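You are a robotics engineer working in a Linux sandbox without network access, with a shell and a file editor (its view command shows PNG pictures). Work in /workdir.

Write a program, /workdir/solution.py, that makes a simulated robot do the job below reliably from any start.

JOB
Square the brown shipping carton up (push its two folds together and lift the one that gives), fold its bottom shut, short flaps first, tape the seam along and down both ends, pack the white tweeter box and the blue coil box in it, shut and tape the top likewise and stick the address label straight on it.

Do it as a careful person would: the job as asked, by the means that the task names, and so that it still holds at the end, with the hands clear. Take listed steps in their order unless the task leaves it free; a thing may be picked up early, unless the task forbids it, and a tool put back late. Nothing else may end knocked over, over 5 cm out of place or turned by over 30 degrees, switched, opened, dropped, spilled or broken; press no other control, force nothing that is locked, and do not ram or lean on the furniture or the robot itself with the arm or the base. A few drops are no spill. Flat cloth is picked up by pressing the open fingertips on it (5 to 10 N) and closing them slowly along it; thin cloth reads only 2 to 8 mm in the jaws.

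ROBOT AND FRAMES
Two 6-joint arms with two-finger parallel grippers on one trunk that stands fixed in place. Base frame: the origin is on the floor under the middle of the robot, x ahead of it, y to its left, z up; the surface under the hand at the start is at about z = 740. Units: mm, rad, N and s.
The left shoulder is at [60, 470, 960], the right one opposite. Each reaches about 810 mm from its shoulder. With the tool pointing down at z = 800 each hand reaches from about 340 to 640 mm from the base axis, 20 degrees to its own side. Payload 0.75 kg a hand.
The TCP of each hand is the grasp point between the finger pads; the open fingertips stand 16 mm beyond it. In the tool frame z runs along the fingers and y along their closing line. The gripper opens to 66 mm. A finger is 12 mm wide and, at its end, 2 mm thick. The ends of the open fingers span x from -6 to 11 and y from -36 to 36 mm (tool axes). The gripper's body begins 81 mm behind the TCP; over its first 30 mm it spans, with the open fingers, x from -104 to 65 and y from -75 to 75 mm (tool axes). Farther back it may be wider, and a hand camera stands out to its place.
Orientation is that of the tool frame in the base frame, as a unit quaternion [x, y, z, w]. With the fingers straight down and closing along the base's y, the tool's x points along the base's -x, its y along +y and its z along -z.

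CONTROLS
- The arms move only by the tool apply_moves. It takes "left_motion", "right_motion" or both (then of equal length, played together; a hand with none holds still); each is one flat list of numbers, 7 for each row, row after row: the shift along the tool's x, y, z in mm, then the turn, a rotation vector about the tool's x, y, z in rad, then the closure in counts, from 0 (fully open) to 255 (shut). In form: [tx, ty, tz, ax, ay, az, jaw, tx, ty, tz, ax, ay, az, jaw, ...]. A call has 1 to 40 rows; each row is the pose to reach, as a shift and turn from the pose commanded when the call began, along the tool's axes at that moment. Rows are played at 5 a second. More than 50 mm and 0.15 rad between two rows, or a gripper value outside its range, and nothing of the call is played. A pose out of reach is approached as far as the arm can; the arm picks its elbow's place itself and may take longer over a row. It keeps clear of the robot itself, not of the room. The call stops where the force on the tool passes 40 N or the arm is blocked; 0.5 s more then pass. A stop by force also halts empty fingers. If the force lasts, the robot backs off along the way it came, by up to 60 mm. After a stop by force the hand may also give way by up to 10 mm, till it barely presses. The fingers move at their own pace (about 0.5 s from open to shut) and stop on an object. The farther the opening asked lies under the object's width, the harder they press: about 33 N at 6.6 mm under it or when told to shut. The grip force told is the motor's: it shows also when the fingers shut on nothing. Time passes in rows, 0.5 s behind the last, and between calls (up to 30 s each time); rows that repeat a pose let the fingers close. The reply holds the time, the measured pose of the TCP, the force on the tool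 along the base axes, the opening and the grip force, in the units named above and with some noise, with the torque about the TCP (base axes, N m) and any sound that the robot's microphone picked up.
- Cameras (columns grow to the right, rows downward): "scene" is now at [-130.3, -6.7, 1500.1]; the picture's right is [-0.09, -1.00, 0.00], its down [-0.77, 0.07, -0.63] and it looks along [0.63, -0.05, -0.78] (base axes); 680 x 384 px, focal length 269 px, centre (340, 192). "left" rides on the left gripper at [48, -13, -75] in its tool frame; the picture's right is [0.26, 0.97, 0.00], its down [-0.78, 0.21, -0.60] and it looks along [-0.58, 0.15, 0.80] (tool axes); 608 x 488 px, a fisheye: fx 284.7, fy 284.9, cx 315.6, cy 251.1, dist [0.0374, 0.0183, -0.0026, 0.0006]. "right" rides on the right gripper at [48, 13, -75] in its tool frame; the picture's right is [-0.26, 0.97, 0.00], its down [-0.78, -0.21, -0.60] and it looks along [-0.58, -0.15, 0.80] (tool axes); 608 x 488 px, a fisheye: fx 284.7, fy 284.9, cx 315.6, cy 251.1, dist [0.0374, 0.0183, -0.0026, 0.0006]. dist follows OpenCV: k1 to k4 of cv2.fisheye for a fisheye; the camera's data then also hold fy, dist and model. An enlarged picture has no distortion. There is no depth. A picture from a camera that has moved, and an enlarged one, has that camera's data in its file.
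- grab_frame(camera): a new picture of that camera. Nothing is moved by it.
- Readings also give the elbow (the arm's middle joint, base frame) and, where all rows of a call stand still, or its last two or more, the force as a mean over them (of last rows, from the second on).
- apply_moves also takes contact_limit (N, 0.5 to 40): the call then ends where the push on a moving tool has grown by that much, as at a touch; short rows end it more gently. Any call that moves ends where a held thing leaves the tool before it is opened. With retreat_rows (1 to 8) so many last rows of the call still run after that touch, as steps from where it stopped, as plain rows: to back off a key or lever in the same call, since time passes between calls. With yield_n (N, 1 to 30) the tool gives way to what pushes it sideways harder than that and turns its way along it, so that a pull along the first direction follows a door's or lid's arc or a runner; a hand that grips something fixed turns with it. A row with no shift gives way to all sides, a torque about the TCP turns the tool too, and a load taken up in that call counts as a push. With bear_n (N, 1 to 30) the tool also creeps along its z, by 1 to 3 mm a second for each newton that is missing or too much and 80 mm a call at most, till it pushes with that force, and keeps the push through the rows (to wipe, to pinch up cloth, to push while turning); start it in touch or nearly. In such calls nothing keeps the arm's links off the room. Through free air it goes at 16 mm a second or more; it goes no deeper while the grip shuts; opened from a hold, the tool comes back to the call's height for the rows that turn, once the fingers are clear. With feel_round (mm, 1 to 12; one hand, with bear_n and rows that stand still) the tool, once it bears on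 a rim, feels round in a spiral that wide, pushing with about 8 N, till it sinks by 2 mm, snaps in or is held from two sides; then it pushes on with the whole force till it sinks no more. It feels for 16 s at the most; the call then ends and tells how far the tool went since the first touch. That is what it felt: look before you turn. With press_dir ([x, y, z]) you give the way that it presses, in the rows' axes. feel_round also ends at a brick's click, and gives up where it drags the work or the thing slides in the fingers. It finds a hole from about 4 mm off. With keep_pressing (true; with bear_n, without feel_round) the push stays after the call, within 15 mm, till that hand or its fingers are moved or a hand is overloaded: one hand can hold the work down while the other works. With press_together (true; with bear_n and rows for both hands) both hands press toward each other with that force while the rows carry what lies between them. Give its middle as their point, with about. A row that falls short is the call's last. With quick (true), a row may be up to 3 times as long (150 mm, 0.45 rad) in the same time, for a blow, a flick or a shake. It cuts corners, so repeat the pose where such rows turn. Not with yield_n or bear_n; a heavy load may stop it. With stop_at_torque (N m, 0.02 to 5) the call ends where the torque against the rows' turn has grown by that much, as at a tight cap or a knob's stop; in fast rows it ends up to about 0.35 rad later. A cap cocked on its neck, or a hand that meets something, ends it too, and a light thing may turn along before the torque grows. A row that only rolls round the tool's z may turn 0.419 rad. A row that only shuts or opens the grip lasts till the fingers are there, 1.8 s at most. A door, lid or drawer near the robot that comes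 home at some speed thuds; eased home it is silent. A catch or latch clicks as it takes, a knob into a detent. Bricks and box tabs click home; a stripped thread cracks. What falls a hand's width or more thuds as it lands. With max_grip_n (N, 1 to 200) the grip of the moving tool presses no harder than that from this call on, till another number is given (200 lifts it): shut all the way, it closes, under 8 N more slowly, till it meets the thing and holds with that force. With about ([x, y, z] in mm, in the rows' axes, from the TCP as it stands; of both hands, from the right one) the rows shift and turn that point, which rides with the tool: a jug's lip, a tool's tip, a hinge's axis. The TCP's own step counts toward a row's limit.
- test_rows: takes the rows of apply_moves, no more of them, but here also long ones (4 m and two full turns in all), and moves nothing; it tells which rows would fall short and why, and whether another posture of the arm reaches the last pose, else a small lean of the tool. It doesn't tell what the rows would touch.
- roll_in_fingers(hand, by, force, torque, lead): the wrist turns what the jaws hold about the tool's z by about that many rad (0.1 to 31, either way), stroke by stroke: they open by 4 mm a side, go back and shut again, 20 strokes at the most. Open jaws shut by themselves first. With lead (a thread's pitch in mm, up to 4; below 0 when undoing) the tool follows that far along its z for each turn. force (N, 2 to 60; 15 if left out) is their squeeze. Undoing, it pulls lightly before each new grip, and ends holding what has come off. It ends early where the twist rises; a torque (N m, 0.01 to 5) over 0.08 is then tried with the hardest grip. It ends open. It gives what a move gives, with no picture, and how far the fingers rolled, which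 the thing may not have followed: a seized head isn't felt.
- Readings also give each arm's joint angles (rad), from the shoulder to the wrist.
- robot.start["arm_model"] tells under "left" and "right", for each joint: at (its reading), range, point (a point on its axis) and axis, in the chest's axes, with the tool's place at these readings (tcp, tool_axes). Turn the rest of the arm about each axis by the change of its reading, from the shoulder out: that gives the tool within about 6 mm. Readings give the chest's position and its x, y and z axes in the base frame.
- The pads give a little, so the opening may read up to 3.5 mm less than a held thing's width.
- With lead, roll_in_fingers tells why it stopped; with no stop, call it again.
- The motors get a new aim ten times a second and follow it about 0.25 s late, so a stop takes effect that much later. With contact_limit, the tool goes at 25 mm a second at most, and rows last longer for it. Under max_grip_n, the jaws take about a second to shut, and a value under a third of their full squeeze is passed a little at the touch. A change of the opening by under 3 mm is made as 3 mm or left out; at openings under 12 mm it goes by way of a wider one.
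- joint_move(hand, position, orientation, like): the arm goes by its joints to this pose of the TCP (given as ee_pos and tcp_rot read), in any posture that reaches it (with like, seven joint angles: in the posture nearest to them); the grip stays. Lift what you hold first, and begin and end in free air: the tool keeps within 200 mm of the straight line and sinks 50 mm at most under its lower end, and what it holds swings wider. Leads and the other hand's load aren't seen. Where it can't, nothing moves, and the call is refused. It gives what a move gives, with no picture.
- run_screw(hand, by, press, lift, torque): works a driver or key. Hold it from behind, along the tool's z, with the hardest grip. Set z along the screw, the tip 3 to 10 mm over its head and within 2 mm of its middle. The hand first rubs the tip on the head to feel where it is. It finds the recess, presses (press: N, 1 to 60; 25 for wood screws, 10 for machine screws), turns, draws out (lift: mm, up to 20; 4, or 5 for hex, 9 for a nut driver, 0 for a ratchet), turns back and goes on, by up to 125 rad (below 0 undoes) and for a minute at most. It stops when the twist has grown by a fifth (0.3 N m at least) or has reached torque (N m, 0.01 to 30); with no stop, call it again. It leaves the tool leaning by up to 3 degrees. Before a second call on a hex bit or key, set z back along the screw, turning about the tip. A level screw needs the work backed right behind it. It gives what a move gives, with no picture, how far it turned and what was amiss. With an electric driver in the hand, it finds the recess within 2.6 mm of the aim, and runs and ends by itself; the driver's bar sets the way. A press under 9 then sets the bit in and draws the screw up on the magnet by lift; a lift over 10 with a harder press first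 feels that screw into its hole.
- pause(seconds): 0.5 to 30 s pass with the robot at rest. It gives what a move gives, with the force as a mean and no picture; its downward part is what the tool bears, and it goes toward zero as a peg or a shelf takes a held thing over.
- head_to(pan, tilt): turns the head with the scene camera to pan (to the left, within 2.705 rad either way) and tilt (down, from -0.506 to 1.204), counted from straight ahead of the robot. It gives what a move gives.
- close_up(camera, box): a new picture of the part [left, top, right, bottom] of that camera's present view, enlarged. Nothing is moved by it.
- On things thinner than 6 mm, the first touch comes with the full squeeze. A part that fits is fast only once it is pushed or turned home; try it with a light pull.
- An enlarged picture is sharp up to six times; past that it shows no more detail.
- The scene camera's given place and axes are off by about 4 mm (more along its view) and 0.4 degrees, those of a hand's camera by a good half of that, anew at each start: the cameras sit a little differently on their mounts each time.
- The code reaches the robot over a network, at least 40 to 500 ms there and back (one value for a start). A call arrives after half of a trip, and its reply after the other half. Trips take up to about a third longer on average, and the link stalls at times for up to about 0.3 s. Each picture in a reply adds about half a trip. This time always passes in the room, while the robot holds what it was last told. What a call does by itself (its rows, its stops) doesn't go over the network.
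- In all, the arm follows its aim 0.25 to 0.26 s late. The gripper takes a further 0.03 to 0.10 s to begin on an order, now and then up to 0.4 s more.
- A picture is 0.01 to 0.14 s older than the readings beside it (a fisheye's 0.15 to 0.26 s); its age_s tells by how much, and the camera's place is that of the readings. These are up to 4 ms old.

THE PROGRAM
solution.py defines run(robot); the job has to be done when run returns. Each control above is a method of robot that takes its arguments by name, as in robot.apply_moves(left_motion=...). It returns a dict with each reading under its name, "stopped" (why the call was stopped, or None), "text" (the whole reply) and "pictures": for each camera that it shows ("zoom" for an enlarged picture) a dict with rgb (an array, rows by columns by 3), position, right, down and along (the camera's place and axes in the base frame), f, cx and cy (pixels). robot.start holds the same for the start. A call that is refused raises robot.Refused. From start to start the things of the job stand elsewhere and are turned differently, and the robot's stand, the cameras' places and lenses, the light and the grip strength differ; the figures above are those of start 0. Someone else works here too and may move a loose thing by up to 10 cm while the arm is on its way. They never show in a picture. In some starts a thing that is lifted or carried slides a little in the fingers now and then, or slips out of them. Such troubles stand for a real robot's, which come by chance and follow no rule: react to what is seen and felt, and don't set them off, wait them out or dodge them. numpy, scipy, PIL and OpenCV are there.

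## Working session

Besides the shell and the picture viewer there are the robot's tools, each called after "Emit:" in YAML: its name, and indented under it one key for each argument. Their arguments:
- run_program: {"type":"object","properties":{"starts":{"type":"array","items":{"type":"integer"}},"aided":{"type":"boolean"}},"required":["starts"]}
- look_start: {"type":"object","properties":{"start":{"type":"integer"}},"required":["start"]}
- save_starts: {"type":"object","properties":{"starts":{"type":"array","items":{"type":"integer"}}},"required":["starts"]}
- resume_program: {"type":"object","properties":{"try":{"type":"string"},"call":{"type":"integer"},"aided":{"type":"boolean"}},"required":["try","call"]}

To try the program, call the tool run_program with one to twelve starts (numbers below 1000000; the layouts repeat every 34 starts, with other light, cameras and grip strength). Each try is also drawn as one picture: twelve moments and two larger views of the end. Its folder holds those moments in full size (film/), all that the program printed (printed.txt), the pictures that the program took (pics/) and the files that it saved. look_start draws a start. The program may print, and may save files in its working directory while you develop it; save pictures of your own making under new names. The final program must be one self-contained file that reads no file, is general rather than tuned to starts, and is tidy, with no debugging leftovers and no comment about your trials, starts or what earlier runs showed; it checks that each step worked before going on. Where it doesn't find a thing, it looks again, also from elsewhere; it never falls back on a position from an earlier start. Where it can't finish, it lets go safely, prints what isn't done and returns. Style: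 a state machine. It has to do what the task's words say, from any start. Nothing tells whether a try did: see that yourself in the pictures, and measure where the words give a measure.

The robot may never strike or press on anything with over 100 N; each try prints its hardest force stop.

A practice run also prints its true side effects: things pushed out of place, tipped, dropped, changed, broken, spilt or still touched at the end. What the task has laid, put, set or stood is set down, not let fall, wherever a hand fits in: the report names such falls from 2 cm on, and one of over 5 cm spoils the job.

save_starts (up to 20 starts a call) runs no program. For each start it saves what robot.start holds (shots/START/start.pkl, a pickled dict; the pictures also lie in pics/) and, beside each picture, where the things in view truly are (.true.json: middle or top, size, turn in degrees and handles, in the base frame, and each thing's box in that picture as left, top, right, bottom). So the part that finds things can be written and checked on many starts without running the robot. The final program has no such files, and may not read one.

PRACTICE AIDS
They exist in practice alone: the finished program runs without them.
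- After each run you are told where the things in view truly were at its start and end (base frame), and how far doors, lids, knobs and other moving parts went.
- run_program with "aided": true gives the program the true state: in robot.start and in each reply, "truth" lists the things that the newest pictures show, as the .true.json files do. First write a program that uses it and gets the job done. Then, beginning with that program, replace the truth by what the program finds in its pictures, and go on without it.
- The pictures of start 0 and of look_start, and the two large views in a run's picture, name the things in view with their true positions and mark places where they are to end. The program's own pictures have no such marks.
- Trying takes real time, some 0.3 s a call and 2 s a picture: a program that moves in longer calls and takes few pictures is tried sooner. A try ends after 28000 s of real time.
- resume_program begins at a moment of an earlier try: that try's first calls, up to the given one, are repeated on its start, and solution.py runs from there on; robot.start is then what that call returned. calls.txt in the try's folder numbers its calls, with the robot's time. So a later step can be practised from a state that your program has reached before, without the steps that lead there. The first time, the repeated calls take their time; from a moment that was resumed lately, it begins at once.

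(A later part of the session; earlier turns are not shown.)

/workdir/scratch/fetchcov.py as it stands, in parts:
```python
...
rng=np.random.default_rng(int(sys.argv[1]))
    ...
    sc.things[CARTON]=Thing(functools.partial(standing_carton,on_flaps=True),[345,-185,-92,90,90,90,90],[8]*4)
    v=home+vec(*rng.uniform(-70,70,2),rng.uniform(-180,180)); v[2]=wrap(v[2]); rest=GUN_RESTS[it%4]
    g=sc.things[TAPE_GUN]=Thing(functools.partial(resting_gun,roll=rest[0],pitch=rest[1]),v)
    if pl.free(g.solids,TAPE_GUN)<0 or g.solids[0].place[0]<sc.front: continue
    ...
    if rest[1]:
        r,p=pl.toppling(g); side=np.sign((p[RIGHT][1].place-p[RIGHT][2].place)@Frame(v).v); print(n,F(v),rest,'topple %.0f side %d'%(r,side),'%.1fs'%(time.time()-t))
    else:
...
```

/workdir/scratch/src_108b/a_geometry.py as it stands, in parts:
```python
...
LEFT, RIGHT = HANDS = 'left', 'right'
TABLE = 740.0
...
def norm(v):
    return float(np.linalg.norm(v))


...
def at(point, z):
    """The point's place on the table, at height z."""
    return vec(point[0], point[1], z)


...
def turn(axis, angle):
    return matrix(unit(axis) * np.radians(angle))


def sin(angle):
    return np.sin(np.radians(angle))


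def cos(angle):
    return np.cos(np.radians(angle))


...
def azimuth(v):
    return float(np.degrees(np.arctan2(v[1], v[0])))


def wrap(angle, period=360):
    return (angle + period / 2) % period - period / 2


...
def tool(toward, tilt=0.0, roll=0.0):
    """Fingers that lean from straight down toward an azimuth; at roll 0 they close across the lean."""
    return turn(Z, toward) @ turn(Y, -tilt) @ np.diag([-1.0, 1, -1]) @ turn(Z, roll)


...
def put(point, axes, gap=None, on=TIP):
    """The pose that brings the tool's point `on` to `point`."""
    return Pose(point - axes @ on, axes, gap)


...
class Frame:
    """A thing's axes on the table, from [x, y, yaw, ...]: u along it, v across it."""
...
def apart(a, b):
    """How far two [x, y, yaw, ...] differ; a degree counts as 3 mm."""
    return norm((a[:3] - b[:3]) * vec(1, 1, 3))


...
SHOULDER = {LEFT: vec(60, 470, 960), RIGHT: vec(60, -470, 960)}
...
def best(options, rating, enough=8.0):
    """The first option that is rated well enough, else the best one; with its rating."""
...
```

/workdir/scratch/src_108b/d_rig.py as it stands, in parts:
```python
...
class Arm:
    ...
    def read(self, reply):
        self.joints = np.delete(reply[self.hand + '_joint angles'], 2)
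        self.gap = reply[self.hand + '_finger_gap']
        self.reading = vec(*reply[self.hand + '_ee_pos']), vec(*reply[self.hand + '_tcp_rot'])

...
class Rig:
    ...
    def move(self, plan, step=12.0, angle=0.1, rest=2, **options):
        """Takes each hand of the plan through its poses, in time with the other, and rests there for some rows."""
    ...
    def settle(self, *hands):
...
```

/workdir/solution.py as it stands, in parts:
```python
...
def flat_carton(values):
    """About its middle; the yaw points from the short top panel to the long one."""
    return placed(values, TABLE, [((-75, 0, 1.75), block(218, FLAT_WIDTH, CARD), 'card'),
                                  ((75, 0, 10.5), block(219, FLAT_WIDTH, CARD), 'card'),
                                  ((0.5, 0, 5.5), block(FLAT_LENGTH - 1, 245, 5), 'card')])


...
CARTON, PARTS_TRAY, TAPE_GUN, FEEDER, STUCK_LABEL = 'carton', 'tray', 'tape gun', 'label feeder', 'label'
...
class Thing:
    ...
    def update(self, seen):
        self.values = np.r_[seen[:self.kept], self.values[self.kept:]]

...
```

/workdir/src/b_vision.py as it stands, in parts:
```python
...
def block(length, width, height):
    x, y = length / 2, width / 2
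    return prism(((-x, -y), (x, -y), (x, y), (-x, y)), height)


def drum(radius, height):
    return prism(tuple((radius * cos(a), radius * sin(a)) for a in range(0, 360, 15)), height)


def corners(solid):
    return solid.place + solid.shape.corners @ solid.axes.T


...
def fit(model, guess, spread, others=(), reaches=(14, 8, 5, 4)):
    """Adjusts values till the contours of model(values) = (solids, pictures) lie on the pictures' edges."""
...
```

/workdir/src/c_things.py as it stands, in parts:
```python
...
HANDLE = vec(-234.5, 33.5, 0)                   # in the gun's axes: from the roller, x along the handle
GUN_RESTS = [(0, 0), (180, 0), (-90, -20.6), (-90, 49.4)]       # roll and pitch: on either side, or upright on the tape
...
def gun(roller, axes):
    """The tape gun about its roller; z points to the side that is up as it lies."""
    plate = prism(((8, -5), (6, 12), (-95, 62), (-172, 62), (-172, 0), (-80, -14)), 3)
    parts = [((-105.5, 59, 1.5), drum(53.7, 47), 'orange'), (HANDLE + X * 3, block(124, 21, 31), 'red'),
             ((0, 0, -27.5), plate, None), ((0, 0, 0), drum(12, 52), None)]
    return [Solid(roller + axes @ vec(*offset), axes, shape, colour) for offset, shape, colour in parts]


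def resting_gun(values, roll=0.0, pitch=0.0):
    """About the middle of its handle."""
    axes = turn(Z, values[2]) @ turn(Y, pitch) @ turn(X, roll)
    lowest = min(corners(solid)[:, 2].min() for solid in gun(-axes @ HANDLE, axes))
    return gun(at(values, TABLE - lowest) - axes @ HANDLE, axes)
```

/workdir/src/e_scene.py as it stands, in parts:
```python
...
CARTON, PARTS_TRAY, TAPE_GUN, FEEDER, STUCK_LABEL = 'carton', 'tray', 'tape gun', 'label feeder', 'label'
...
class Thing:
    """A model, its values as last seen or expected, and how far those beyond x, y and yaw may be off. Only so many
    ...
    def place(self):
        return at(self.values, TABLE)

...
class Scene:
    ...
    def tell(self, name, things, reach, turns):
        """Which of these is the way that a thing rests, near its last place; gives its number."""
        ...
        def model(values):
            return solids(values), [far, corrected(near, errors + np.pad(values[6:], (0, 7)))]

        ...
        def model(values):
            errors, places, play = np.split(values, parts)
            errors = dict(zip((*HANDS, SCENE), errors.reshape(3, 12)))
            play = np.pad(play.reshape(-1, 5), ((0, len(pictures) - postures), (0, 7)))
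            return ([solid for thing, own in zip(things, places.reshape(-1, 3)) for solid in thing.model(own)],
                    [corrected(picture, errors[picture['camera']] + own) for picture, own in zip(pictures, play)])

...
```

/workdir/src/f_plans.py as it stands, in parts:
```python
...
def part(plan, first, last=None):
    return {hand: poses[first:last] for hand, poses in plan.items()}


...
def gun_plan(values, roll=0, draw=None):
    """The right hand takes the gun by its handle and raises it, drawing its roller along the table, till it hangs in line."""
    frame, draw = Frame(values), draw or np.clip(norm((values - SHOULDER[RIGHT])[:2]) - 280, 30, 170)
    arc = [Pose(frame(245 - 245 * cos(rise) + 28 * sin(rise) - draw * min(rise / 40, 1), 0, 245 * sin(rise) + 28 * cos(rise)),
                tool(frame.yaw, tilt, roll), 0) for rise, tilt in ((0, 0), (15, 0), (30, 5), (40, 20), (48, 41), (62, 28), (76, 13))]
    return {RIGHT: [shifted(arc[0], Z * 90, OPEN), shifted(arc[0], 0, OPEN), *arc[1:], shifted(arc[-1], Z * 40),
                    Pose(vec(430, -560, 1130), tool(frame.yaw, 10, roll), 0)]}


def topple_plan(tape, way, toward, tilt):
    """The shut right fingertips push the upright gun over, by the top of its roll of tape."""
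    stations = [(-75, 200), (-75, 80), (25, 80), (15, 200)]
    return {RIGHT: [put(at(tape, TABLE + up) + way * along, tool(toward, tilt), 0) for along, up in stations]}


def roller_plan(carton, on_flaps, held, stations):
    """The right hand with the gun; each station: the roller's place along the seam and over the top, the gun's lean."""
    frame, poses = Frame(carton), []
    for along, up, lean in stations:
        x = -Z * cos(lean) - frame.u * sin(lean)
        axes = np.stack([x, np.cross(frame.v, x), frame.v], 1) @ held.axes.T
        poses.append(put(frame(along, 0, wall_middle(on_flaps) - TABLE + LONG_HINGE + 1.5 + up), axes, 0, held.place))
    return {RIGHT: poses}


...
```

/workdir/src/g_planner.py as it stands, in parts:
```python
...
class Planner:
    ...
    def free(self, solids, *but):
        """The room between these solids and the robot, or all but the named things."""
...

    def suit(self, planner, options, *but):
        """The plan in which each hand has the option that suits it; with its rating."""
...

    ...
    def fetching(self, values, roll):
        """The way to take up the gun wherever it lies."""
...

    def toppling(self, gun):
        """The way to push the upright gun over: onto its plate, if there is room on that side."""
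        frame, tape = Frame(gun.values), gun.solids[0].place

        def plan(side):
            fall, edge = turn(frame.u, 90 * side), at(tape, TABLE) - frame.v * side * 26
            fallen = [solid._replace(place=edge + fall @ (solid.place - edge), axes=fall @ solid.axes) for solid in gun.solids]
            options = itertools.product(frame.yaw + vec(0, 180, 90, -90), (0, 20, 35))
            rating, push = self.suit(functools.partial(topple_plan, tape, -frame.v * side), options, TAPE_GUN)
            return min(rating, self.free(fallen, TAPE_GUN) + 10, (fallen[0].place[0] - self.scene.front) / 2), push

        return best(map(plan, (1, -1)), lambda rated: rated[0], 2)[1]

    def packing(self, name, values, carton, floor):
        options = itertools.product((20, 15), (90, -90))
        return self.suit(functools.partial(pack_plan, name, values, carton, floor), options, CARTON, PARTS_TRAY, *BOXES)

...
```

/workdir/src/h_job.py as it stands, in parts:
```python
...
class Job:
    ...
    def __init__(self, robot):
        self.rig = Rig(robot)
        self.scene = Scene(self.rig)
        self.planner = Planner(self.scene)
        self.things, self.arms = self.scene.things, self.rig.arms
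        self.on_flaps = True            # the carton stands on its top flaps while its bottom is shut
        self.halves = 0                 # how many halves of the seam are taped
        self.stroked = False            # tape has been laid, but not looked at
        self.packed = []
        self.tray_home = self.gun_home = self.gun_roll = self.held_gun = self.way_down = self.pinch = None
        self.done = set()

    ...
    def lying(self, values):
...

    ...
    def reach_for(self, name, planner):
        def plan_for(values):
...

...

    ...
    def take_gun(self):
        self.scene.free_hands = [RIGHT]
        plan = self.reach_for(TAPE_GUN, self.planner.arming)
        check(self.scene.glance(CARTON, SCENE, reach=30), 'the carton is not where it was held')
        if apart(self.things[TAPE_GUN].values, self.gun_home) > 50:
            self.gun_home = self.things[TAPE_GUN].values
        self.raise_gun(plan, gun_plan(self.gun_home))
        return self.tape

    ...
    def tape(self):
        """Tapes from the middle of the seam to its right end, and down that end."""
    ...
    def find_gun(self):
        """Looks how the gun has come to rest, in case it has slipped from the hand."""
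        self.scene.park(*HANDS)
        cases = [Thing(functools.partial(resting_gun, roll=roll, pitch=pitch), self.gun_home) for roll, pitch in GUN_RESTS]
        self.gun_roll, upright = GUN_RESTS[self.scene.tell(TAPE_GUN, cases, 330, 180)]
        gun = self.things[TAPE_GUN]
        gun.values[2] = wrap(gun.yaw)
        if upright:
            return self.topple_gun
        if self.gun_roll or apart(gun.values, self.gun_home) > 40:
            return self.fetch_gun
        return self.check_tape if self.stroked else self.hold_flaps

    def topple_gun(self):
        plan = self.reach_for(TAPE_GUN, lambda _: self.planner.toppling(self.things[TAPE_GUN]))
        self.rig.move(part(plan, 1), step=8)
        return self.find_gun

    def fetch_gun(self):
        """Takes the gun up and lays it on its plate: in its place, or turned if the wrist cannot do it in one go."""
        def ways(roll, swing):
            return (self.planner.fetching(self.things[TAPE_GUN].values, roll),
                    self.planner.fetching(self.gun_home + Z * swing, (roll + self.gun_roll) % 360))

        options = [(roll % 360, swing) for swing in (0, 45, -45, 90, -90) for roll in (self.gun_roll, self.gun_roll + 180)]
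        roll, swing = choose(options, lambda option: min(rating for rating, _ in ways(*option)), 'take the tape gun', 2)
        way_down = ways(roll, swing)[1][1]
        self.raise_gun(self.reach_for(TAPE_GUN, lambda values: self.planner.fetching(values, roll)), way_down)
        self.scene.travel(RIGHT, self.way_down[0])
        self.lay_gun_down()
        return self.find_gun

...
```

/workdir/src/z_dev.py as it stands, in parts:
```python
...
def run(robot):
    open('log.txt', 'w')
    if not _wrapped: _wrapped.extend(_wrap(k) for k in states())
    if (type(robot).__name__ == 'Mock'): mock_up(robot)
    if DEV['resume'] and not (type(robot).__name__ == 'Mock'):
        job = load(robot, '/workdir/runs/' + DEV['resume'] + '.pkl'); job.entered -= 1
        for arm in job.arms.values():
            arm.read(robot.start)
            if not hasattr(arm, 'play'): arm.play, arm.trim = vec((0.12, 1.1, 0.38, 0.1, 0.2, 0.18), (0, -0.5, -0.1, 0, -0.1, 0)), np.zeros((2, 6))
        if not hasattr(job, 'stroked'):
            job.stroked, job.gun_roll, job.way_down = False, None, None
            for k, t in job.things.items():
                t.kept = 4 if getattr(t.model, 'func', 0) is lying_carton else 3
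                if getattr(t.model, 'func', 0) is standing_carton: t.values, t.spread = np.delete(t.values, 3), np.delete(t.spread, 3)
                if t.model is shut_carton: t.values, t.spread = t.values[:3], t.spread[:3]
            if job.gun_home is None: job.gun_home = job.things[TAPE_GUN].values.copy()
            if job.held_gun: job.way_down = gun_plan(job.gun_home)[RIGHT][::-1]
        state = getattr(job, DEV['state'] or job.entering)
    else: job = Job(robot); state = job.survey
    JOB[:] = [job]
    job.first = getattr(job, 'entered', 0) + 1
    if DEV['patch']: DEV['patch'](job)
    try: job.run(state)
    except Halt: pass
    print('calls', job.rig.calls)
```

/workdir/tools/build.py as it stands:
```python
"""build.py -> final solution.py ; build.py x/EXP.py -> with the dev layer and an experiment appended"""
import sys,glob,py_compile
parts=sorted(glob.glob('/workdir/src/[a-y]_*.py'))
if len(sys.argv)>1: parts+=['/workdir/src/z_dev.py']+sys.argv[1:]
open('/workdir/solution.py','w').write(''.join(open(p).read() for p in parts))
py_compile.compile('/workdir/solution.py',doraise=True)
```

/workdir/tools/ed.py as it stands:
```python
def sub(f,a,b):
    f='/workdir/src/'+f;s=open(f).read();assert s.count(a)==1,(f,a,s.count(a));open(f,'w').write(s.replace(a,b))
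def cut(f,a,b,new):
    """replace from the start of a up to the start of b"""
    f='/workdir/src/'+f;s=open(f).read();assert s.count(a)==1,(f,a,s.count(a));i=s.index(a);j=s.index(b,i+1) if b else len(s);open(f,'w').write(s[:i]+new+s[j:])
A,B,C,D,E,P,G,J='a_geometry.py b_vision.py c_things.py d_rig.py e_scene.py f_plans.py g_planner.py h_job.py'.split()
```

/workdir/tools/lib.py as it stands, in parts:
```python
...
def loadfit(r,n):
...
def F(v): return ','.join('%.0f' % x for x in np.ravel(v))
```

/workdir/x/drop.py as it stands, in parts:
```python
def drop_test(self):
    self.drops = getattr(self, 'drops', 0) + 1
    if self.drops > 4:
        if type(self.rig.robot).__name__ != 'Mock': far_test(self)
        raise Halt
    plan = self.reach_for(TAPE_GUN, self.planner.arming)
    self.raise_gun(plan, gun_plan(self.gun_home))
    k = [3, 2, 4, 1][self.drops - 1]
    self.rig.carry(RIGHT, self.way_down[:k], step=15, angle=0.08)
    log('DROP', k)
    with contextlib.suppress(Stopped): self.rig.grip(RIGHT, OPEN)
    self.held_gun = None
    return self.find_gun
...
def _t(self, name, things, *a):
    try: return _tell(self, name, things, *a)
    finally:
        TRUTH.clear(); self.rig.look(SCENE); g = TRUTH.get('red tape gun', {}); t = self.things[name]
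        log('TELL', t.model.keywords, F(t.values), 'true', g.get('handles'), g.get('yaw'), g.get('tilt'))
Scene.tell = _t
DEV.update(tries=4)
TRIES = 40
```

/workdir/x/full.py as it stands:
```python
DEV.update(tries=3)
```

View /workdir/scratch/m.png

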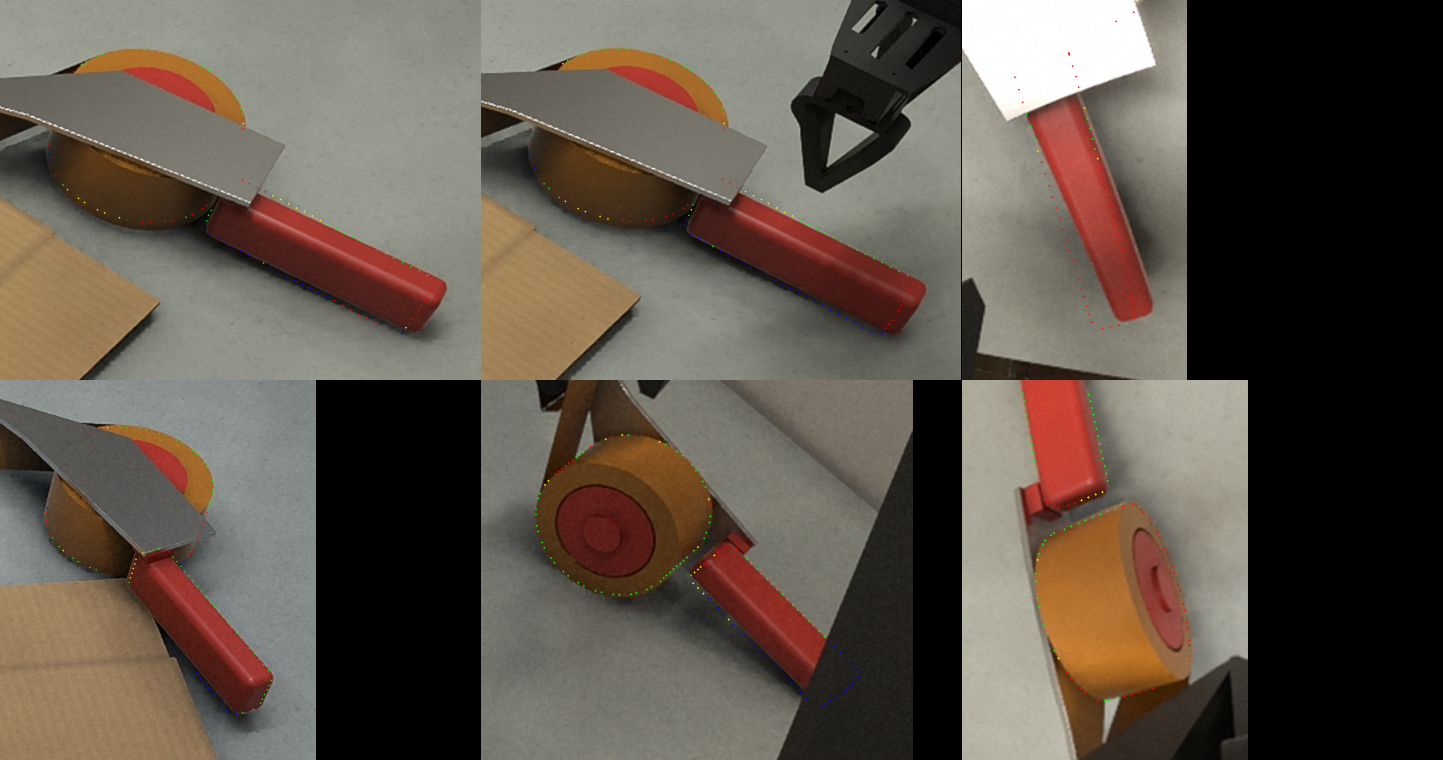

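```bash
cd /workdir/tools; python3 - <<'E'
from ed import *
cut(C,'def resting_gun(values',None,'''def resting_gun(values):
    """About the middle of its handle: [x, y, yaw], and after a fall also its roll and pitch."""
    roll, pitch = values[3:] if len(values) > 3 else (0, 0)
    axes = turn(Z, values[2]) @ turn(Y, pitch) @ turn(X, roll)
    lowest = min(corners(solid)[:, 2].min() for solid in gun(-axes @ HANDLE, axes))
    return gun(at(values, TABLE - lowest) - axes @ HANDLE, axes)
''')
sub(C,"((0, 0, 0), drum(12, 52), None)]","((0, 0, 0), drum(12, 52), None), ((-105.5, 59, 27), block(14, 14, 4), None)]")
sub(P,"np.clip(norm((values - SHOULDER[RIGHT])[:2]) - 280, 30, 170)","np.clip(norm(values[:2] - SHOULDER[RIGHT][:2]) - 280, 30, 170)")
cut(P,'def topple_plan','def roller_plan','''def topple_plan(edge, way, plate, swing, tilt):
    """The shut right fingertips tip the upright gun over this edge, by the top of its plate, which stands so far beyond."""
    arc = [(plate * cos(angle) + 118 * sin(angle), 118 * cos(angle) - 1.3 * plate * sin(angle)) for angle in (0, 15, 30, 45)]
    stations = [(plate - 25, 200), (plate - 25, 118), *arc, (plate + 60, 200)]
    return {RIGHT: [put(edge + way * along + Z * up, tool(azimuth(way) + swing, tilt), 0) for along, up in stations]}


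''')
cut(G,'    def toppling(self','    def packing(self','''    def toppling(self, values):
        """The way to tip the upright gun over: onto its plate, if it can be taken up from there."""
        frame, solids = Frame(values), resting_gun(values)

        def plan(side, plate):
            fall, edge = turn(frame.u, 90 * side), at(solids[0].place, TABLE) - frame.v * side * 24
            tape, handle, *rest = (solid._replace(place=edge + fall @ (solid.place - edge), axes=fall @ solid.axes) for solid in solids)
            fetch = max(self.fetching(at(handle.place, azimuth(handle.axes[:, 0])), roll)[0] for roll in (0, 180))
            options = [(0, 30), (45, 30), (-45, 30), (0, 10), (90, 25), (-90, 25), (180, 0)]
            rating, push = self.suit(functools.partial(topple_plan, edge, -frame.v * side, plate), options, TAPE_GUN)
            landing = min(self.free([tape, handle, *rest], TAPE_GUN) + 10, (tape.place[0] - self.scene.front) / 2)
            return min(rating, landing, max(fetch, 0.5)), push

        return best(itertools.starmap(plan, ((1, 2), (-1, -54))), lambda rated: rated[0], 4)[1]

''')
sub(J,' = self.gun_roll = ',' = ')
sub(J,"            self.gun_home = self.things[TAPE_GUN].values\n","            self.gun_home = self.things[TAPE_GUN].values[:3]\n")
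cut(J,'''        cases = [Thing(functools.partial(resting_gun''','''        return self.check_tape if''','''        self.scene.tell(TAPE_GUN, [Thing(resting_gun, [*self.gun_home, *rest], [4, 4]) for rest in GUN_RESTS], 330, 180)
        values = self.things[TAPE_GUN].values
        values[2] = wrap(values[2])
        if values[4]:
            return self.topple_gun
        if values[3] or apart(values, self.gun_home) > 40:
            return self.fetch_gun
''')
sub(J,'''        plan = self.reach_for(TAPE_GUN, lambda _: self.planner.toppling(self.things[TAPE_GUN]))
        self.rig.move(part(plan, 1), step=8)
''','''        plan = self.reach_for(TAPE_GUN, self.planner.toppling)
        self.rig.move(part(plan, 1, 2))
        self.rig.settle(RIGHT)
        self.rig.move(part(plan, 2), step=8)
''')
cut(J,'''        def ways(roll, swing):''','''        roll, swing = choose''','''        lying = self.things[TAPE_GUN].values

        def ways(roll, swing):
            return self.planner.fetching(lying, roll), self.planner.fetching(self.gun_home + Z * swing, roll + lying[3])

        options = [(roll, swing) for swing in (0, 45, -45, 90, -90) for roll in (lying[3], lying[3] + 180)]
''')
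sub('z_dev.py',"job.stroked, job.gun_roll, job.way_down = False, None, None","job.stroked, job.way_down = False, None")
E
cd /workdir; python3 - <<'E'
s=open('scratch/fetchcov.py').read()
s=s.replace("g=sc.things[TAPE_GUN]=Thing(functools.partial(resting_gun,roll=rest[0],pitch=rest[1]),v)","g=sc.things[TAPE_GUN]=Thing(resting_gun,[*v,*rest],[4,4])").replace("pl.toppling(g)","pl.toppling(g.values)").replace("rest=GUN_RESTS[it%4]","rest=GUN_RESTS[2+it%2]").replace("rng.uniform(-70,70,2),rng.uniform(-180,180)","rng.uniform(-90,50),rng.uniform(-170,50),rng.normal(0,50)")
open('scratch/fetchcov.py','w').write(s)
s=open('x/drop.py').read().replace("t.model.keywords, ","")
open('x/drop.py','w').write(s)
E
python3 scratch/fetchcov.py 1; python3 - <<'E'
import sys; sys.path.insert(0,'/workdir/tools')
from lib import *
for r,n in (('109_start21',86),('109_start21',95),('109_start21',108),('109_start20',80),('109_start23',86),('109_start23',80),('109_start26',113)):
    thing,pics,others,f=loadfit(r,n)
    for rest in GUN_RESTS[:3]:
        g=fit(lambda v:(resting_gun(v),pics),[*f.values[:3],*rest],[12,12,6,4,4],others); print(r,n,F(g.values),'%.2f/%d'%(g.share,g.count),end=' | ')
    print()
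E
```

```text
109_start21 86 345,-673,30,0,1 0.34/17 | 109_start21 86 348,-675,29,178,-0 0.66/31 | 109_start21 86 342,-676,29,-90,-21 0.23/15 | 
109_start21 95 349,-678,34,-1,-3 0.33/33 | 109_start21 95 346,-679,32,179,-3 0.73/54 | 109_start21 95 340,-677,30,-91,-19 0.23/25 | 
109_start21 108 338,-666,30,-2,-3 0.33/33 | 109_start21 108 335,-667,29,179,-4 0.78/57 | 109_start21 108 329,-664,29,-92,-23 0.26/29 | 
109_start20 80 394,-590,3,-1,-1 0.31/18 | 109_start20 80 390,-587,1,179,-0 0.82/42 | 109_start20 80 391,-589,2,-90,-20 0.15/9 | 
109_start23 86 352,-841,21,0,1 0.20/19 | 109_start23 86 357,-842,24,179,-1 0.33/23 | 109_start23 86 351,-842,22,-90,-21 0.62/60 | 
109_start23 80 349,-842,22,0,-0 0.17/10 | 109_start23 80 349,-839,23,180,-1 0.29/14 | 109_start23 80 348,-840,24,-89,-22 0.69/42 | 
109_start26 113 355,-844,-13,1,-2 0.16/15 | 109_start26 113 359,-839,-10,180,0 0.17/12 | 109_start26 113 355,-836,-11,-90,-20 0.52/48 | Traceback (most recent call last):
  File "/workdir/scratch/fetchcov.py", line 8, in <module>
    v=home+vec(*rng.uniform(-90,50),rng.uniform(-170,50),rng.normal(0,50)); v[2]=wrap(v[2]); rest=GUN_RESTS[2+it%2]
           ~~~^^^^^^^^^^^^^^^^^^^^^^^^^^^^^^^^^^^^^^^^^^^^^^^^^^^^^^^^^^^^
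TypeError: Value after * must be an iterable, not float
```

```bash
cd /workdir; sed -i 's/vec(\*rng.uniform(-90,50)/vec(rng.uniform(-90,50)/' scratch/fetchcov.py; python3 scratch/fetchcov.py 1; python3 - <<'E'
s=open('/workdir/x/drop.py').read()
s=s.replace("    plan = self.reach_for(TAPE_GUN, self.planner.arming)\n","""    if self.drops == 1:
        c = self.things[CARTON].values; self.things[CARTON].model = lambda v: [s._replace(place=s.place - Z * 60) for s in flat_carton(v)]
    plan = self.reach_for(TAPE_GUN, self.planner.arming)
""").replace("self.things[CARTON].model = lambda v: [s._replace(place=s.place - Z * 60) for s in flat_carton(v)]","self.things[CARTON].model = sunk").replace("def drop_test","def sunk(v): return [s._replace(place=s.place - Z * 25) for s in flat_carton(v)]\ndef drop_test",1).replace("DEV.update(tries=4)","DEV.update(tries=3)")
open('/workdir/x/drop.py','w').write(s)
E
python3 tools/build.py x/drop.py; python3 -c "import runpy; runpy.run_path('solution.py'); print('ok')"
```

```text
16 396,-788,-79 (-90, -20.6) topple 12 side 1 0.0s
17 292,-757,-22 (-90, 49.4) topple 23 side -1 0.1s
8 359,-867,8 (-90, -20.6) topple 11 side 1 0.1s
13 299,-750,-7 (-90, 49.4) topple 8 side 1 0.1s
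4 227,-889,-10 (-90, -20.6) topple 1 side -1 0.3s
10 321,-807,22 (-90, 49.4) topple 1 side -1 0.2s
9 339,-706,-11 (-90, 49.4) topple 11 side 1 0.1s
24 490,-732,93 (-90, -20.6) topple 11 side -1 0.2s
5 486,-667,100 (-90, 49.4) topple 12 side -1 0.2s
26 305,-759,-83 (-90, -20.6) topple 18 side -1 0.1s
31 303,-778,-46 (-90, 49.4) topple 21 side -1 0.1s
7 329,-702,12 (-90, -20.6) topple 22 side 1 0.1s
20 306,-662,-34 (-90, 49.4) topple 23 side -1 0.1s
18 331,-743,-27 (-90, -20.6) topple 7 side 1 0.1s
27 393,-756,54 (-90, 49.4) topple 3 side -1 0.2s
7 413,-693,-46 (-90, -20.6) topple 24 side 1 0.0s
29 308,-841,7 (-90, 49.4) topple 5 side -1 0.2s
8 399,-811,-17 (-90, -20.6) topple 13 side 1 0.1s
24 444,-669,-95 (-90, 49.4) topple 1 side 1 0.2s
30 363,-682,-37 (-90, -20.6) topple 12 side 1 0.1s
5 482,-833,43 (-90, 49.4) topple 0 side 1 0.2s
15 357,-702,-15 (-90, -20.6) topple 9 side 1 0.1s
31 328,-750,-67 (-90, 49.4) topple 16 side -1 0.1s
ok
```

Emit:
run_program:
  starts: [29,30,23,26]
  aided: true

```text
start 29: the program ran to its end; ended at 702 s after 325 calls; force stops 0; side effects: none; picture: runs/110_start29/film.png
truly, at the start (base frame, mm): brown shipping carton middle [458.0, -292.0, 742.0], turned -96.0 degrees; white tweeter box middle [371.0, -20.0, 769.0], turned -93.0 degrees; brown shipping carton inside top [414.0, -288.0, 818.0], turned -96.0 degrees; blue coil box middle [370.0, -110.0, 765.0], turned -89.0 degrees; address label middle [510.0, 5.0, 815.0], turned -82.0 degrees; orange parts tray middle [370.0, -65.0, 746.0], turned -91.0 degrees; label feeder middle [536.0, 8.0, 777.0], turned -82.0 degrees; brown shipping carton back bottom flap middle [356.0, -433.0, 751.0], turned to 0.0 degrees (shut 90.0, open 0.0);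 brown shipping carton front bottom flap middle [370.0, -284.0, 742.0], turned to 0.0 degrees (shut 90.0, open 0.0); brown shipping carton left bottom flap middle [377.0, -249.0, 748.0], turned to 0.0 degrees (shut 90.0, open 0.0); brown shipping carton back wall middle [444.0, -441.0, 751.0], turned to 178.0 degrees (shut 90.0, open 0.0); brown shipping carton left wall middle [462.0, -257.0, 748.0], turned to 2.0 degrees (shut 90.0, open 0.0); brown shipping carton back top flap middle [533.0, -450.0, 751.0], turned to 0.0 degrees (shut 90.0, open 0.0); brown shipping carton front top flap middle [547.0, -301.0, 742.0], turned to 0.0 degrees (shut 90.0, open 0.0); brown shipping carton left top flap middle [546.0, -265.0, 748.0], turned to 0.0 degrees (shut 90.0, open 0.0); red tape gun middle [455.0, -667.0, 769.0], turned -7.0 degrees
truly, at the end (base frame, mm): brown shipping carton middle [443.0, -280.0, 742.0], turned -88.0 degrees; white tweeter box middle [371.0, -20.0, 769.0], turned -93.0 degrees; brown shipping carton inside top [398.0, -282.0, 819.0], turned -88.0 degrees; blue coil box middle [370.0, -110.0, 765.0], turned -89.0 degrees; address label middle [510.0, 5.0, 815.0], turned -82.0 degrees; red tape gun middle [307.0, -659.0, 784.0], turned 4.0 degrees; brown shipping carton right bottom flap middle [366.0, -468.0, 744.0], turned to 0.0 degrees (shut 90.0, open 0.0); lid middle [-130.0, -730.0, 973.0], turned 90.0 degrees; orange parts tray middle [370.0, -65.0, 746.0], turned -91.0 degrees; brown shipping carton back bottom flap middle [361.0, -433.0, 751.0], turned to 0.0 degrees (shut 90.0, open 0.0); brown shipping carton right wall middle [451.0, -465.0, 744.0], turned to 2.0 degrees (shut 90.0, open 0.0)
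truly, parts that move: brown shipping carton back bottom flap turns from 90 (shut) to 0 (open) degrees: 0 at the start, 0 to 0 on the way, 0 at the end; brown shipping carton front bottom flap turns from 90 (shut) to 0 (open) degrees: 0 at the start, 0 to 0 on the way, -0 at the end; brown shipping carton left bottom flap turns from 90 (shut) to 0 (open) degrees: 0 at the start, 0 to 0 on the way, 0 at the end; brown shipping carton back wall turns from 90 (shut) to 0 (open) degrees: 178 at the start, 178 to 178 on the way, 178 at the end; brown shipping carton left wall turns from 90 (shut) to 0 (open) degrees: 2 at the start, 2 to 2 on the way, 2 at the end; brown shipping carton back top flap turns from 90 (shut) to 0 (open) degrees: 0 at the start, 0 to 0 on the way, 0 at the end; brown shipping carton front top flap turns from 90 (shut) to 0 (open) degrees: 0 at the start, 0 to 0 on the way, -0 at the end; brown shipping carton left top flap turns from 90 (shut) to 0 (open) degrees: 0 at the start, 0 to 0 on the way, 0 at the end
survey 0 | make_room 61 | find_gun 74 | fetch_gun 82 | find_gun 96 | fetch_gun 103 | find_gun 120 | hold_flaps 127 | make_room 127 | find_gun 138 | topple_gun 145 | find_gun 153 | topple_gun 160 | find_gun 169 | topple_gun 176 | find_gun 185 | topple_gun 192 | find_gun 201 | fetch_gun 208 | find_gun 225 | hold_flaps 232 | make_room 232 | find_gun 243 | topple_gun 250 | topple_gun: the tape gun does not stay in its place
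find_gun 271 | topple_gun 277 | topple_gun: the tape gun does not stay in its place
find_gun 298 | topple_gun 304 | topple_gun: the tape gun does not stay in its place
calls 325

start 30: the program ran to its end; ended at 1176 s after 531 calls; force stops 0; side effects: none; picture: runs/110_start30/film.png
truly, at the start (base frame, mm): brown shipping carton middle [412.0, -318.0, 742.0], turned -91.0 degrees; white tweeter box middle [298.0, -47.0, 769.0], turned -25.0 degrees; brown shipping carton inside top [368.0, -317.0, 818.0], turned -91.0 degrees; blue coil box middle [380.0, -82.0, 765.0], turned -21.0 degrees; address label middle [517.0, -3.0, 815.0], turned -99.0 degrees; orange parts tray middle [339.0, -65.0, 746.0], turned -23.0 degrees; brown shipping carton back bottom flap middle [320.0, -466.0, 751.0], turned to 0.0 degrees (shut 90.0, open 0.0); brown shipping carton front bottom flap middle [324.0, -316.0, 742.0], turned to 0.0 degrees (shut 90.0, open 0.0); brown shipping carton left bottom flap middle [328.0, -281.0, 748.0], turned to 0.0 degrees (shut 90.0, open 0.0); label feeder middle [543.0, -8.0, 777.0], turned -99.0 degrees; brown shipping carton back wall middle [409.0, -468.0, 751.0], turned to 178.0 degrees (shut 90.0, open 0.0); brown shipping carton left wall middle [413.0, -283.0, 748.0], turned to 2.0 degrees (shut 90.0, open 0.0); brown shipping carton back top flap middle [498.0, -470.0, 751.0], turned to 0.0 degrees (shut 90.0, open 0.0); brown shipping carton front top flap middle [501.0, -320.0, 742.0], turned to 0.0 degrees (shut 90.0, open 0.0); brown shipping carton left top flap middle [498.0, -285.0, 748.0], turned to 0.0 degrees (shut 90.0, open 0.0)
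truly, at the end (base frame, mm): brown shipping carton middle [417.0, -316.0, 746.0], turned -94.0 degrees; white tweeter box middle [298.0, -47.0, 769.0], turned -25.0 degrees; brown shipping carton inside top [372.0, -316.0, 822.0], turned -94.0 degrees; blue coil box middle [380.0, -82.0, 765.0], turned -21.0 degrees; address label middle [517.0, -3.0, 815.0], turned -99.0 degrees; red tape gun middle [328.0, -601.0, 769.0], turned 31.0 degrees; brown shipping carton back bottom flap middle [319.0, -460.0, 749.0], turned to 0.4 degrees (shut 90.0, open 0.0); brown shipping carton back wall middle [408.0, -466.0, 749.0], turned to 178.0 degrees (shut 90.0, open 0.0); orange parts tray middle [339.0, -65.0, 746.0], turned -23.0 degrees; lid middle [-130.0, -730.0, 973.0], turned 90.0 degrees
truly, parts that move: brown shipping carton back bottom flap turns from 90 (shut) to 0 (open) degrees: 0 at the start, 0 to 0.4 on the way, 0.4 at the end; brown shipping carton front bottom flap turns from 90 (shut) to 0 (open) degrees: 0 at the start, 0 to 0.3 on the way, 0.3 at the end; brown shipping carton left bottom flap turns from 90 (shut) to 0 (open) degrees: 0 at the start, 0 to 0.1 on the way, 0.1 at the end; brown shipping carton back wall turns from 90 (shut) to 0 (open) degrees: 178 at the start, 178 to 178 on the way, 178 at the end; brown shipping carton left wall turns from 90 (shut) to 0 (open) degrees: 2 at the start, 2 to 2 on the way, 2 at the end; brown shipping carton back top flap turns from 90 (shut) to 0 (open) degrees: 0 at the start, 0 to 0.2 on the way, 0.2 at the end; brown shipping carton front top flap turns from 90 (shut) to 0 (open) degrees: 0 at the start, 0 to 0.1 on the way, 0.1 at the end; brown shipping carton left top flap turns from 90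 (shut) to 0 (open) degrees: 0 at the start, 0 to 0.3 on the way, 0.3 at the end
survey 0 | make_room 61 | find_gun 73 | topple_gun 81 | find_gun 90 | topple_gun 97 | find_gun 106 | topple_gun 113 | find_gun 122 | topple_gun 129 | find_gun 138 | topple_gun 145 | find_gun 154 | topple_gun 161 | find_gun 170 | topple_gun 177 | find_gun 186 | fetch_gun 193 | find_gun 209 | hold_flaps 216 | make_room 216 | find_gun 230 | topple_gun 237 | find_gun 246 | topple_gun 253 | find_gun 262 | topple_gun 269 | find_gun 277 | topple_gun 284 | find_gun 293 | topple_gun 300 | find_gun 309 | topple_gun 316 | find_gun 325 | topple_gun 332 | find_gun 339 | topple_gun 346 | find_gun 355 | topple_gun 362 | find_gun 371 | topple_gun 378 | find_gun 387 | topple_gun 394 | find_gun 403 | topple_gun 410 | find_gun 418 | topple_gun 425 | find_gun 434 | fetch_gun 441 | find_gun 457 | hold_flaps 464 | make_room 464 | find_gun 475 | topple_gun 482 | topple_gun: the tape gun is out of reach
find_gun 491 | topple_gun 497 | topple_gun: the tape gun cannot be found
find_gun 511 | topple_gun 517 | topple_gun: the tape gun cannot be found
calls 531

start 23: the program ran to its end; ended at 607 s after 300 calls; force stops 1, the hardest at 40 N; side effects: none; picture: runs/110_start23/film.png
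truly, at the start (base frame, mm): brown shipping carton middle [374.0, -306.0, 742.0], turned -80.0 degrees; white tweeter box middle [300.0, -64.0, 769.0], turned 1.0 degrees; brown shipping carton inside top [330.0, -313.0, 818.0], turned -80.0 degrees; blue coil box middle [390.0, -60.0, 765.0], turned 5.0 degrees; address label middle [527.0, 36.0, 815.0], turned -88.0 degrees; orange parts tray middle [345.0, -62.0, 746.0], turned 3.0 degrees; brown shipping carton back bottom flap middle [311.0, -469.0, 751.0], turned to 0.0 degrees (shut 90.0, open 0.0); brown shipping carton back wall middle [399.0, -454.0, 751.0], turned to 178.0 degrees (shut 90.0, open 0.0); brown shipping carton front bottom flap middle [286.0, -321.0, 742.0], turned to 0.0 degrees (shut 90.0, open 0.0); brown shipping carton back top flap middle [487.0, -439.0, 751.0], turned to 0.0 degrees (shut 90.0, open 0.0); brown shipping carton left bottom flap middle [284.0, -285.0, 748.0], turned to 0.0 degrees (shut 90.0, open 0.0); brown shipping carton left wall middle [368.0, -271.0, 748.0], turned to 2.0 degrees (shut 90.0, open 0.0); brown shipping carton left top flap middle [452.0, -257.0, 748.0], turned to 0.0 degrees (shut 90.0, open 0.0); label feeder middle [553.0, 37.0, 777.0], turned -88.0 degrees; red tape gun middle [483.0, -671.0, 769.0], turned 10.0 degrees
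truly, at the end (base frame, mm): brown shipping carton middle [317.0, -321.0, 742.0], turned -61.0 degrees; white tweeter box middle [300.0, -64.0, 769.0], turned 1.0 degrees; brown shipping carton inside top [278.0, -343.0, 818.0], turned -61.0 degrees; blue coil box middle [390.0, -60.0, 765.0], turned 5.0 degrees; address label middle [527.0, 36.0, 815.0], turned -88.0 degrees; red tape gun middle [480.0, -677.0, 769.0], turned 11.0 degrees; brown shipping carton right top flap middle [481.0, -441.0, 744.0], turned to -0.0 degrees (shut 90.0, open 0.0); brown shipping carton back top flap middle [467.0, -408.0, 751.0], turned to 0.4 degrees (shut 90.0, open 0.0); brown shipping carton back wall middle [390.0, -452.0, 751.0], turned to 178.0 degrees (shut 90.0, open 0.0); brown shipping carton back bottom flap middle [312.0, -495.0, 751.0], turned to 0.1 degrees (shut 90.0, open 0.0); carton leaflet middle [788.0, -283.0, 873.0], turned -97.0 degrees; orange parts tray middle [345.0, -62.0, 746.0], turned 3.0 degrees; label feeder middle [553.0, 37.0, 777.0], turned -88.0 degrees
truly, parts that move: brown shipping carton back bottom flap turns from 90 (shut) to 0 (open) degrees: 0 at the start, 0 to 0.1 on the way, 0.1 at the end; brown shipping carton back wall turns from 90 (shut) to 0 (open) degrees: 178 at the start, 178 to 178 on the way, 178 at the end; brown shipping carton front bottom flap turns from 90 (shut) to 0 (open) degrees: 0 at the start, 0 to 0.2 on the way, 0.1 at the end; brown shipping carton back top flap turns from 90 (shut) to 0 (open) degrees: 0 at the start, 0 to 0.5 on the way, 0.4 at the end; brown shipping carton left bottom flap turns from 90 (shut) to 0 (open) degrees: 0 at the start, 0 to 0.1 on the way, 0.1 at the end; brown shipping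 carton left wall turns from 90 (shut) to 0 (open) degrees: 2 at the start, 2 to 2 on the way, 2 at the end; brown shipping carton left top flap turns from 90 (shut) to 0 (open) degrees: 0 at the start, 0 to 0.1 on the way, 0.1 at the end; brown shipping carton front top flap turns from 90 (shut) to 0 (open) degrees: 0 at the start, 0 to 0.2 on the way, 0.2 at the end
survey 0 | make_room 61 | find_gun 74 | fetch_gun 82 | find_gun 96 | hold_flaps 103 | make_room 103 | find_gun 117 | topple_gun 124 | find_gun 133 | fetch_gun 140 | find_gun 157 | hold_flaps 164 | make_room 164 | find_gun 178 | topple_gun 185 | find_gun 193 | fetch_gun 200 | find_gun 217 | hold_flaps 224 | make_room 224 | find_gun 238 | fetch_gun 245 | fetch_gun: the right hand has lost what it held
find_gun 256 | fetch_gun 264 | fetch_gun: a row was out of reach
find_gun 286 | hold_flaps 296 | make_room 296 | 
FAR None clock: 604.3
left_ee_pos: [250.2, 228.1, 1032.3]
left_tcp_rot: [0.43, 0.902, 0.031, 0.015]
left_ft_force: [4.0, -5.1, 0.3]
left_moment: [0.16, 0.0, -0.02]
left_finger_gap: 66.0
left_grasp_force: 0.1
left_joint angles: [0.949, -0.162, 0.0, 1.848, -0.07, 1.461, 0.068]
left_elbow: [66.2, 462.1, 1265.9]
right_ee_pos: [674.4, -613.3, 1001.6]
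right_tcp_rot: [-0.01, 0.983, -0.008, 0.183]
right_ft_force: [-14.1, 2.9, -2.2]
right_moment: [0.02, -0.24, 0.06]
right_finger_gap: 65.8
right_grasp_force: 0.1
right_joint angles: [-0.253, 0.949, 0.0, 0.274, 0.077, 1.559, -0.262]
right_elbow: [329.9, -539.9, 1086.0]
right hand out of reach, approached as far as the arm can: row 4 (row 4: the arm is stretched; short by 10.0 mm and 0.0 rad)
right joints allow a turn about the tool's z of: [3.316, -2.793]
chest position: [0.1, -0.0, 960.0]
chest axes: [[1.0, 0.0, 0.0], [0.0, 1.0, 0.0], [0.0, 0.0, 1.0]]
head 

ZERO None clock: 605.4
left_ee_pos: [250.2, 228.2, 1032.4]
left_tcp_rot: [0.43, 0.902, 0.031, 0.015]
left_ft_force: [3.4, -4.3, -0.3]
left_mean force: [3.71, -4.9, 0.12]
left_moment: [0.16, 0.01, -0.01]
left_finger_gap: 66.0
left_grasp_force: 0.0
left_joint angles: [0.949, -0.162, 0.0, 1.848, -0.07, 1.461, 0.068]
left_elbow: [66.2, 462.1, 1265.9]
right_ee_pos: [674.8, -613.3, 1004.2]
right_tcp_rot: [-0.011, 0.983, -0.009, 0.185]
right_ft_force: [-11.4, 4.1, -1.6]
right_mean force: [-12.13, 2.8, -1.62]
rig

BACK None [582.9, -614.1, 988.7]
calls 297

start 26: the program ran to its end; ended at 656 s after 286 calls; force stops 0; side effects: none; picture: runs/110_start26/film.png
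truly, at the start (base frame, mm): brown shipping carton middle [393.0, -358.0, 742.0], turned -110.0 degrees; white tweeter box middle [338.0, -11.0, 769.0], turned -75.0 degrees; brown shipping carton inside top [352.0, -343.0, 818.0], turned -110.0 degrees; blue coil box middle [364.0, -97.0, 765.0], turned -71.0 degrees; address label middle [519.0, 7.0, 815.0], turned -86.0 degrees; brown shipping carton back bottom flap middle [258.0, -468.0, 751.0], turned to 0.0 degrees (shut 90.0, open 0.0); brown shipping carton back wall middle [341.0, -499.0, 751.0], turned to 178.0 degrees (shut 90.0, open 0.0); brown shipping carton front bottom flap middle [310.0, -327.0, 742.0], turned to 0.0 degrees (shut 90.0, open 0.0); brown shipping carton left bottom flap middle [326.0, -296.0, 748.0], turned to 0.0 degrees (shut 90.0, open 0.0); brown shipping carton left wall middle [406.0, -326.0, 748.0], turned to 2.0 degrees (shut 90.0, open 0.0); brown shipping carton back top flap middle [424.0, -530.0, 751.0], turned to 0.0 degrees (shut 90.0, open 0.0); orange parts tray middle [351.0, -54.0, 746.0], turned -73.0 degrees; brown shipping carton front top flap middle [477.0, -389.0, 742.0], turned to 0.0 degrees (shut 90.0, open 0.0); brown shipping carton left top flap middle [485.0, -355.0, 748.0], turned to 0.0 degrees (shut 90.0, open 0.0); label feeder middle [545.0, 9.0, 777.0], turned -86.0 degrees; red tape gun middle [482.0, -689.0, 769.0], turned -1.0 degrees
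truly, at the end (base frame, mm): brown shipping carton middle [389.0, -354.0, 742.0], turned -113.0 degrees; white tweeter box middle [338.0, -11.0, 769.0], turned -75.0 degrees; brown shipping carton inside top [348.0, -336.0, 818.0], turned -113.0 degrees; blue coil box middle [364.0, -97.0, 765.0], turned -71.0 degrees; address label middle [519.0, 7.0, 815.0], turned -86.0 degrees; red tape gun middle [476.0, -691.0, 769.0], turned -1.0 degrees; brown shipping carton back top flap middle [411.0, -526.0, 751.0], turned to 0.5 degrees (shut 90.0, open 0.0); brown shipping carton front top flap middle [470.0, -389.0, 742.0], turned to -0.0 degrees (shut 90.0, open 0.0); brown shipping carton back wall middle [329.0, -491.0, 751.0], turned to 178.0 degrees (shut 90.0, open 0.0); brown shipping carton left top flap middle [480.0, -355.0, 748.0], turned to 0.4 degrees (shut 90.0, open 0.0); carton leaflet middle [740.0, -283.0, 873.0], turned -88.0 degrees; brown shipping carton left wall middle [402.0, -321.0, 748.0], turned to 2.0 degrees (shut 90.0, open 0.0); brown shipping carton back bottom flap middle [248.0, -456.0, 751.0], turned to 0.1 degrees (shut 90.0, open 0.0); orange parts tray middle [351.0, -54.0, 746.0], turned -73.0 degrees
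truly, parts that move: brown shipping carton back bottom flap turns from 90 (shut) to 0 (open) degrees: 0 at the start, 0 to 0.1 on the way, 0.1 at the end; brown shipping carton back wall turns from 90 (shut) to 0 (open) degrees: 178 at the start, 178 to 178 on the way, 178 at the end; brown shipping carton front bottom flap turns from 90 (shut) to 0 (open) degrees: 0 at the start, 0 to 0.4 on the way, 0.4 at the end; brown shipping carton left bottom flap turns from 90 (shut) to 0 (open) degrees: 0 at the start, 0 to 0 on the way, -0 at the end; brown shipping carton left wall turns from 90 (shut) to 0 (open) degrees: 2 at the start, 2 to 2 on the way, 2 at the end; brown shipping carton back top flap turns from 90 (shut) to 0 (open) degrees: 0 at the start, 0 to 1 on the way, 0.5 at the end; brown shipping carton front top flap turns from 90 (shut) to 0 (open) degrees: 0 at the start, 0 to 0.6 on the way, -0 at the end; brown shipping carton left top flap turns from 90 (shut) to 0 (open) degrees: 0 at the start, -0.2 to 0.4 on the way, 0.4 at the end
survey 0 | make_room 61 | find_gun 73 | topple_gun 81 | find_gun 88 | fetch_gun 95 | find_gun 111 | hold_flaps 118 | make_room 118 | find_gun 129 | topple_gun 136 | find_gun 145 | fetch_gun 152 | find_gun 169 | hold_flaps 176 | make_room 176 | find_gun 187 | fetch_gun 194 | find_gun 210 | hold_flaps 217 | make_room 217 | find_gun 230 | fetch_gun 237 | find_gun 252 | fetch_gun 259 | find_gun 275 | hold_flaps 282 | make_room 282 | 
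FAR None clock: 652.8
left_ee_pos: [231.7, 231.5, 1046.2]
left_tcp_rot: [0.385, 0.922, -0.03, -0.016]
left_ft_force: [0.0, 0.0, -0.9]
left_moment: [-0.02, 0.02, -0.01]
left_finger_gap: 66.1
left_grasp_force: 0.1
left_joint angles: [0.901, -0.215, 0.0, 1.854, 0.07, 1.504, 0.105]
left_elbow: [56.0, 474.0, 1265.8]
right_ee_pos: [666.9, -620.8, 1000.1]
right_tcp_rot: [-0.017, 0.985, 0.001, 0.172]
right_ft_force: [-14.3, 3.6, -3.3]
right_moment: [-0.03, -0.33, 0.02]
right_finger_gap: 66.1
right_grasp_force: 0.0
right_joint angles: [-0.276, 0.942, 0.0, 0.288, 0.099, 1.581, -0.293]
right_elbow: [327.2, -545.1, 1087.9]
right hand out of reach, approached as far as the arm can: row 4 (row 4: the arm is stretched; short by 15.0 mm and 0.0 rad)
right joints allow a turn about the tool's z of: [3.316, -2.618]
chest position: [0.0, -0.0, 959.9]
chest axes: [[1.0, 0.0, 0.0], [0.0, 1.0, 0.0], [0.0, 0.0, 1.0]]
h

ZERO None clock: 654.2
left_ee_pos: [231.7, 231.5, 1046.2]
left_tcp_rot: [0.385, 0.922, -0.03, -0.016]
left_ft_force: [0.7, 0.0, 0.3]
left_mean force: [-0.03, 0.11, 0.01]
left_moment: [-0.02, 0.01, 0.03]
left_finger_gap: 66.1
left_grasp_force: 0.1
left_joint angles: [0.901, -0.215, 0.0, 1.854, 0.07, 1.504, 0.105]
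left_elbow: [56.0, 474.0, 1265.8]
right_ee_pos: [667.9, -621.2, 1002.8]
right_tcp_rot: [-0.017, 0.984, 0.0, 0.176]
right_ft_force: [0.6, -0.2, 3.1]
right_mean force: [-0.22, -0.36, 3.18]
right_mo

BACK None [567.1, -621.6, 983.7]
calls 283
```

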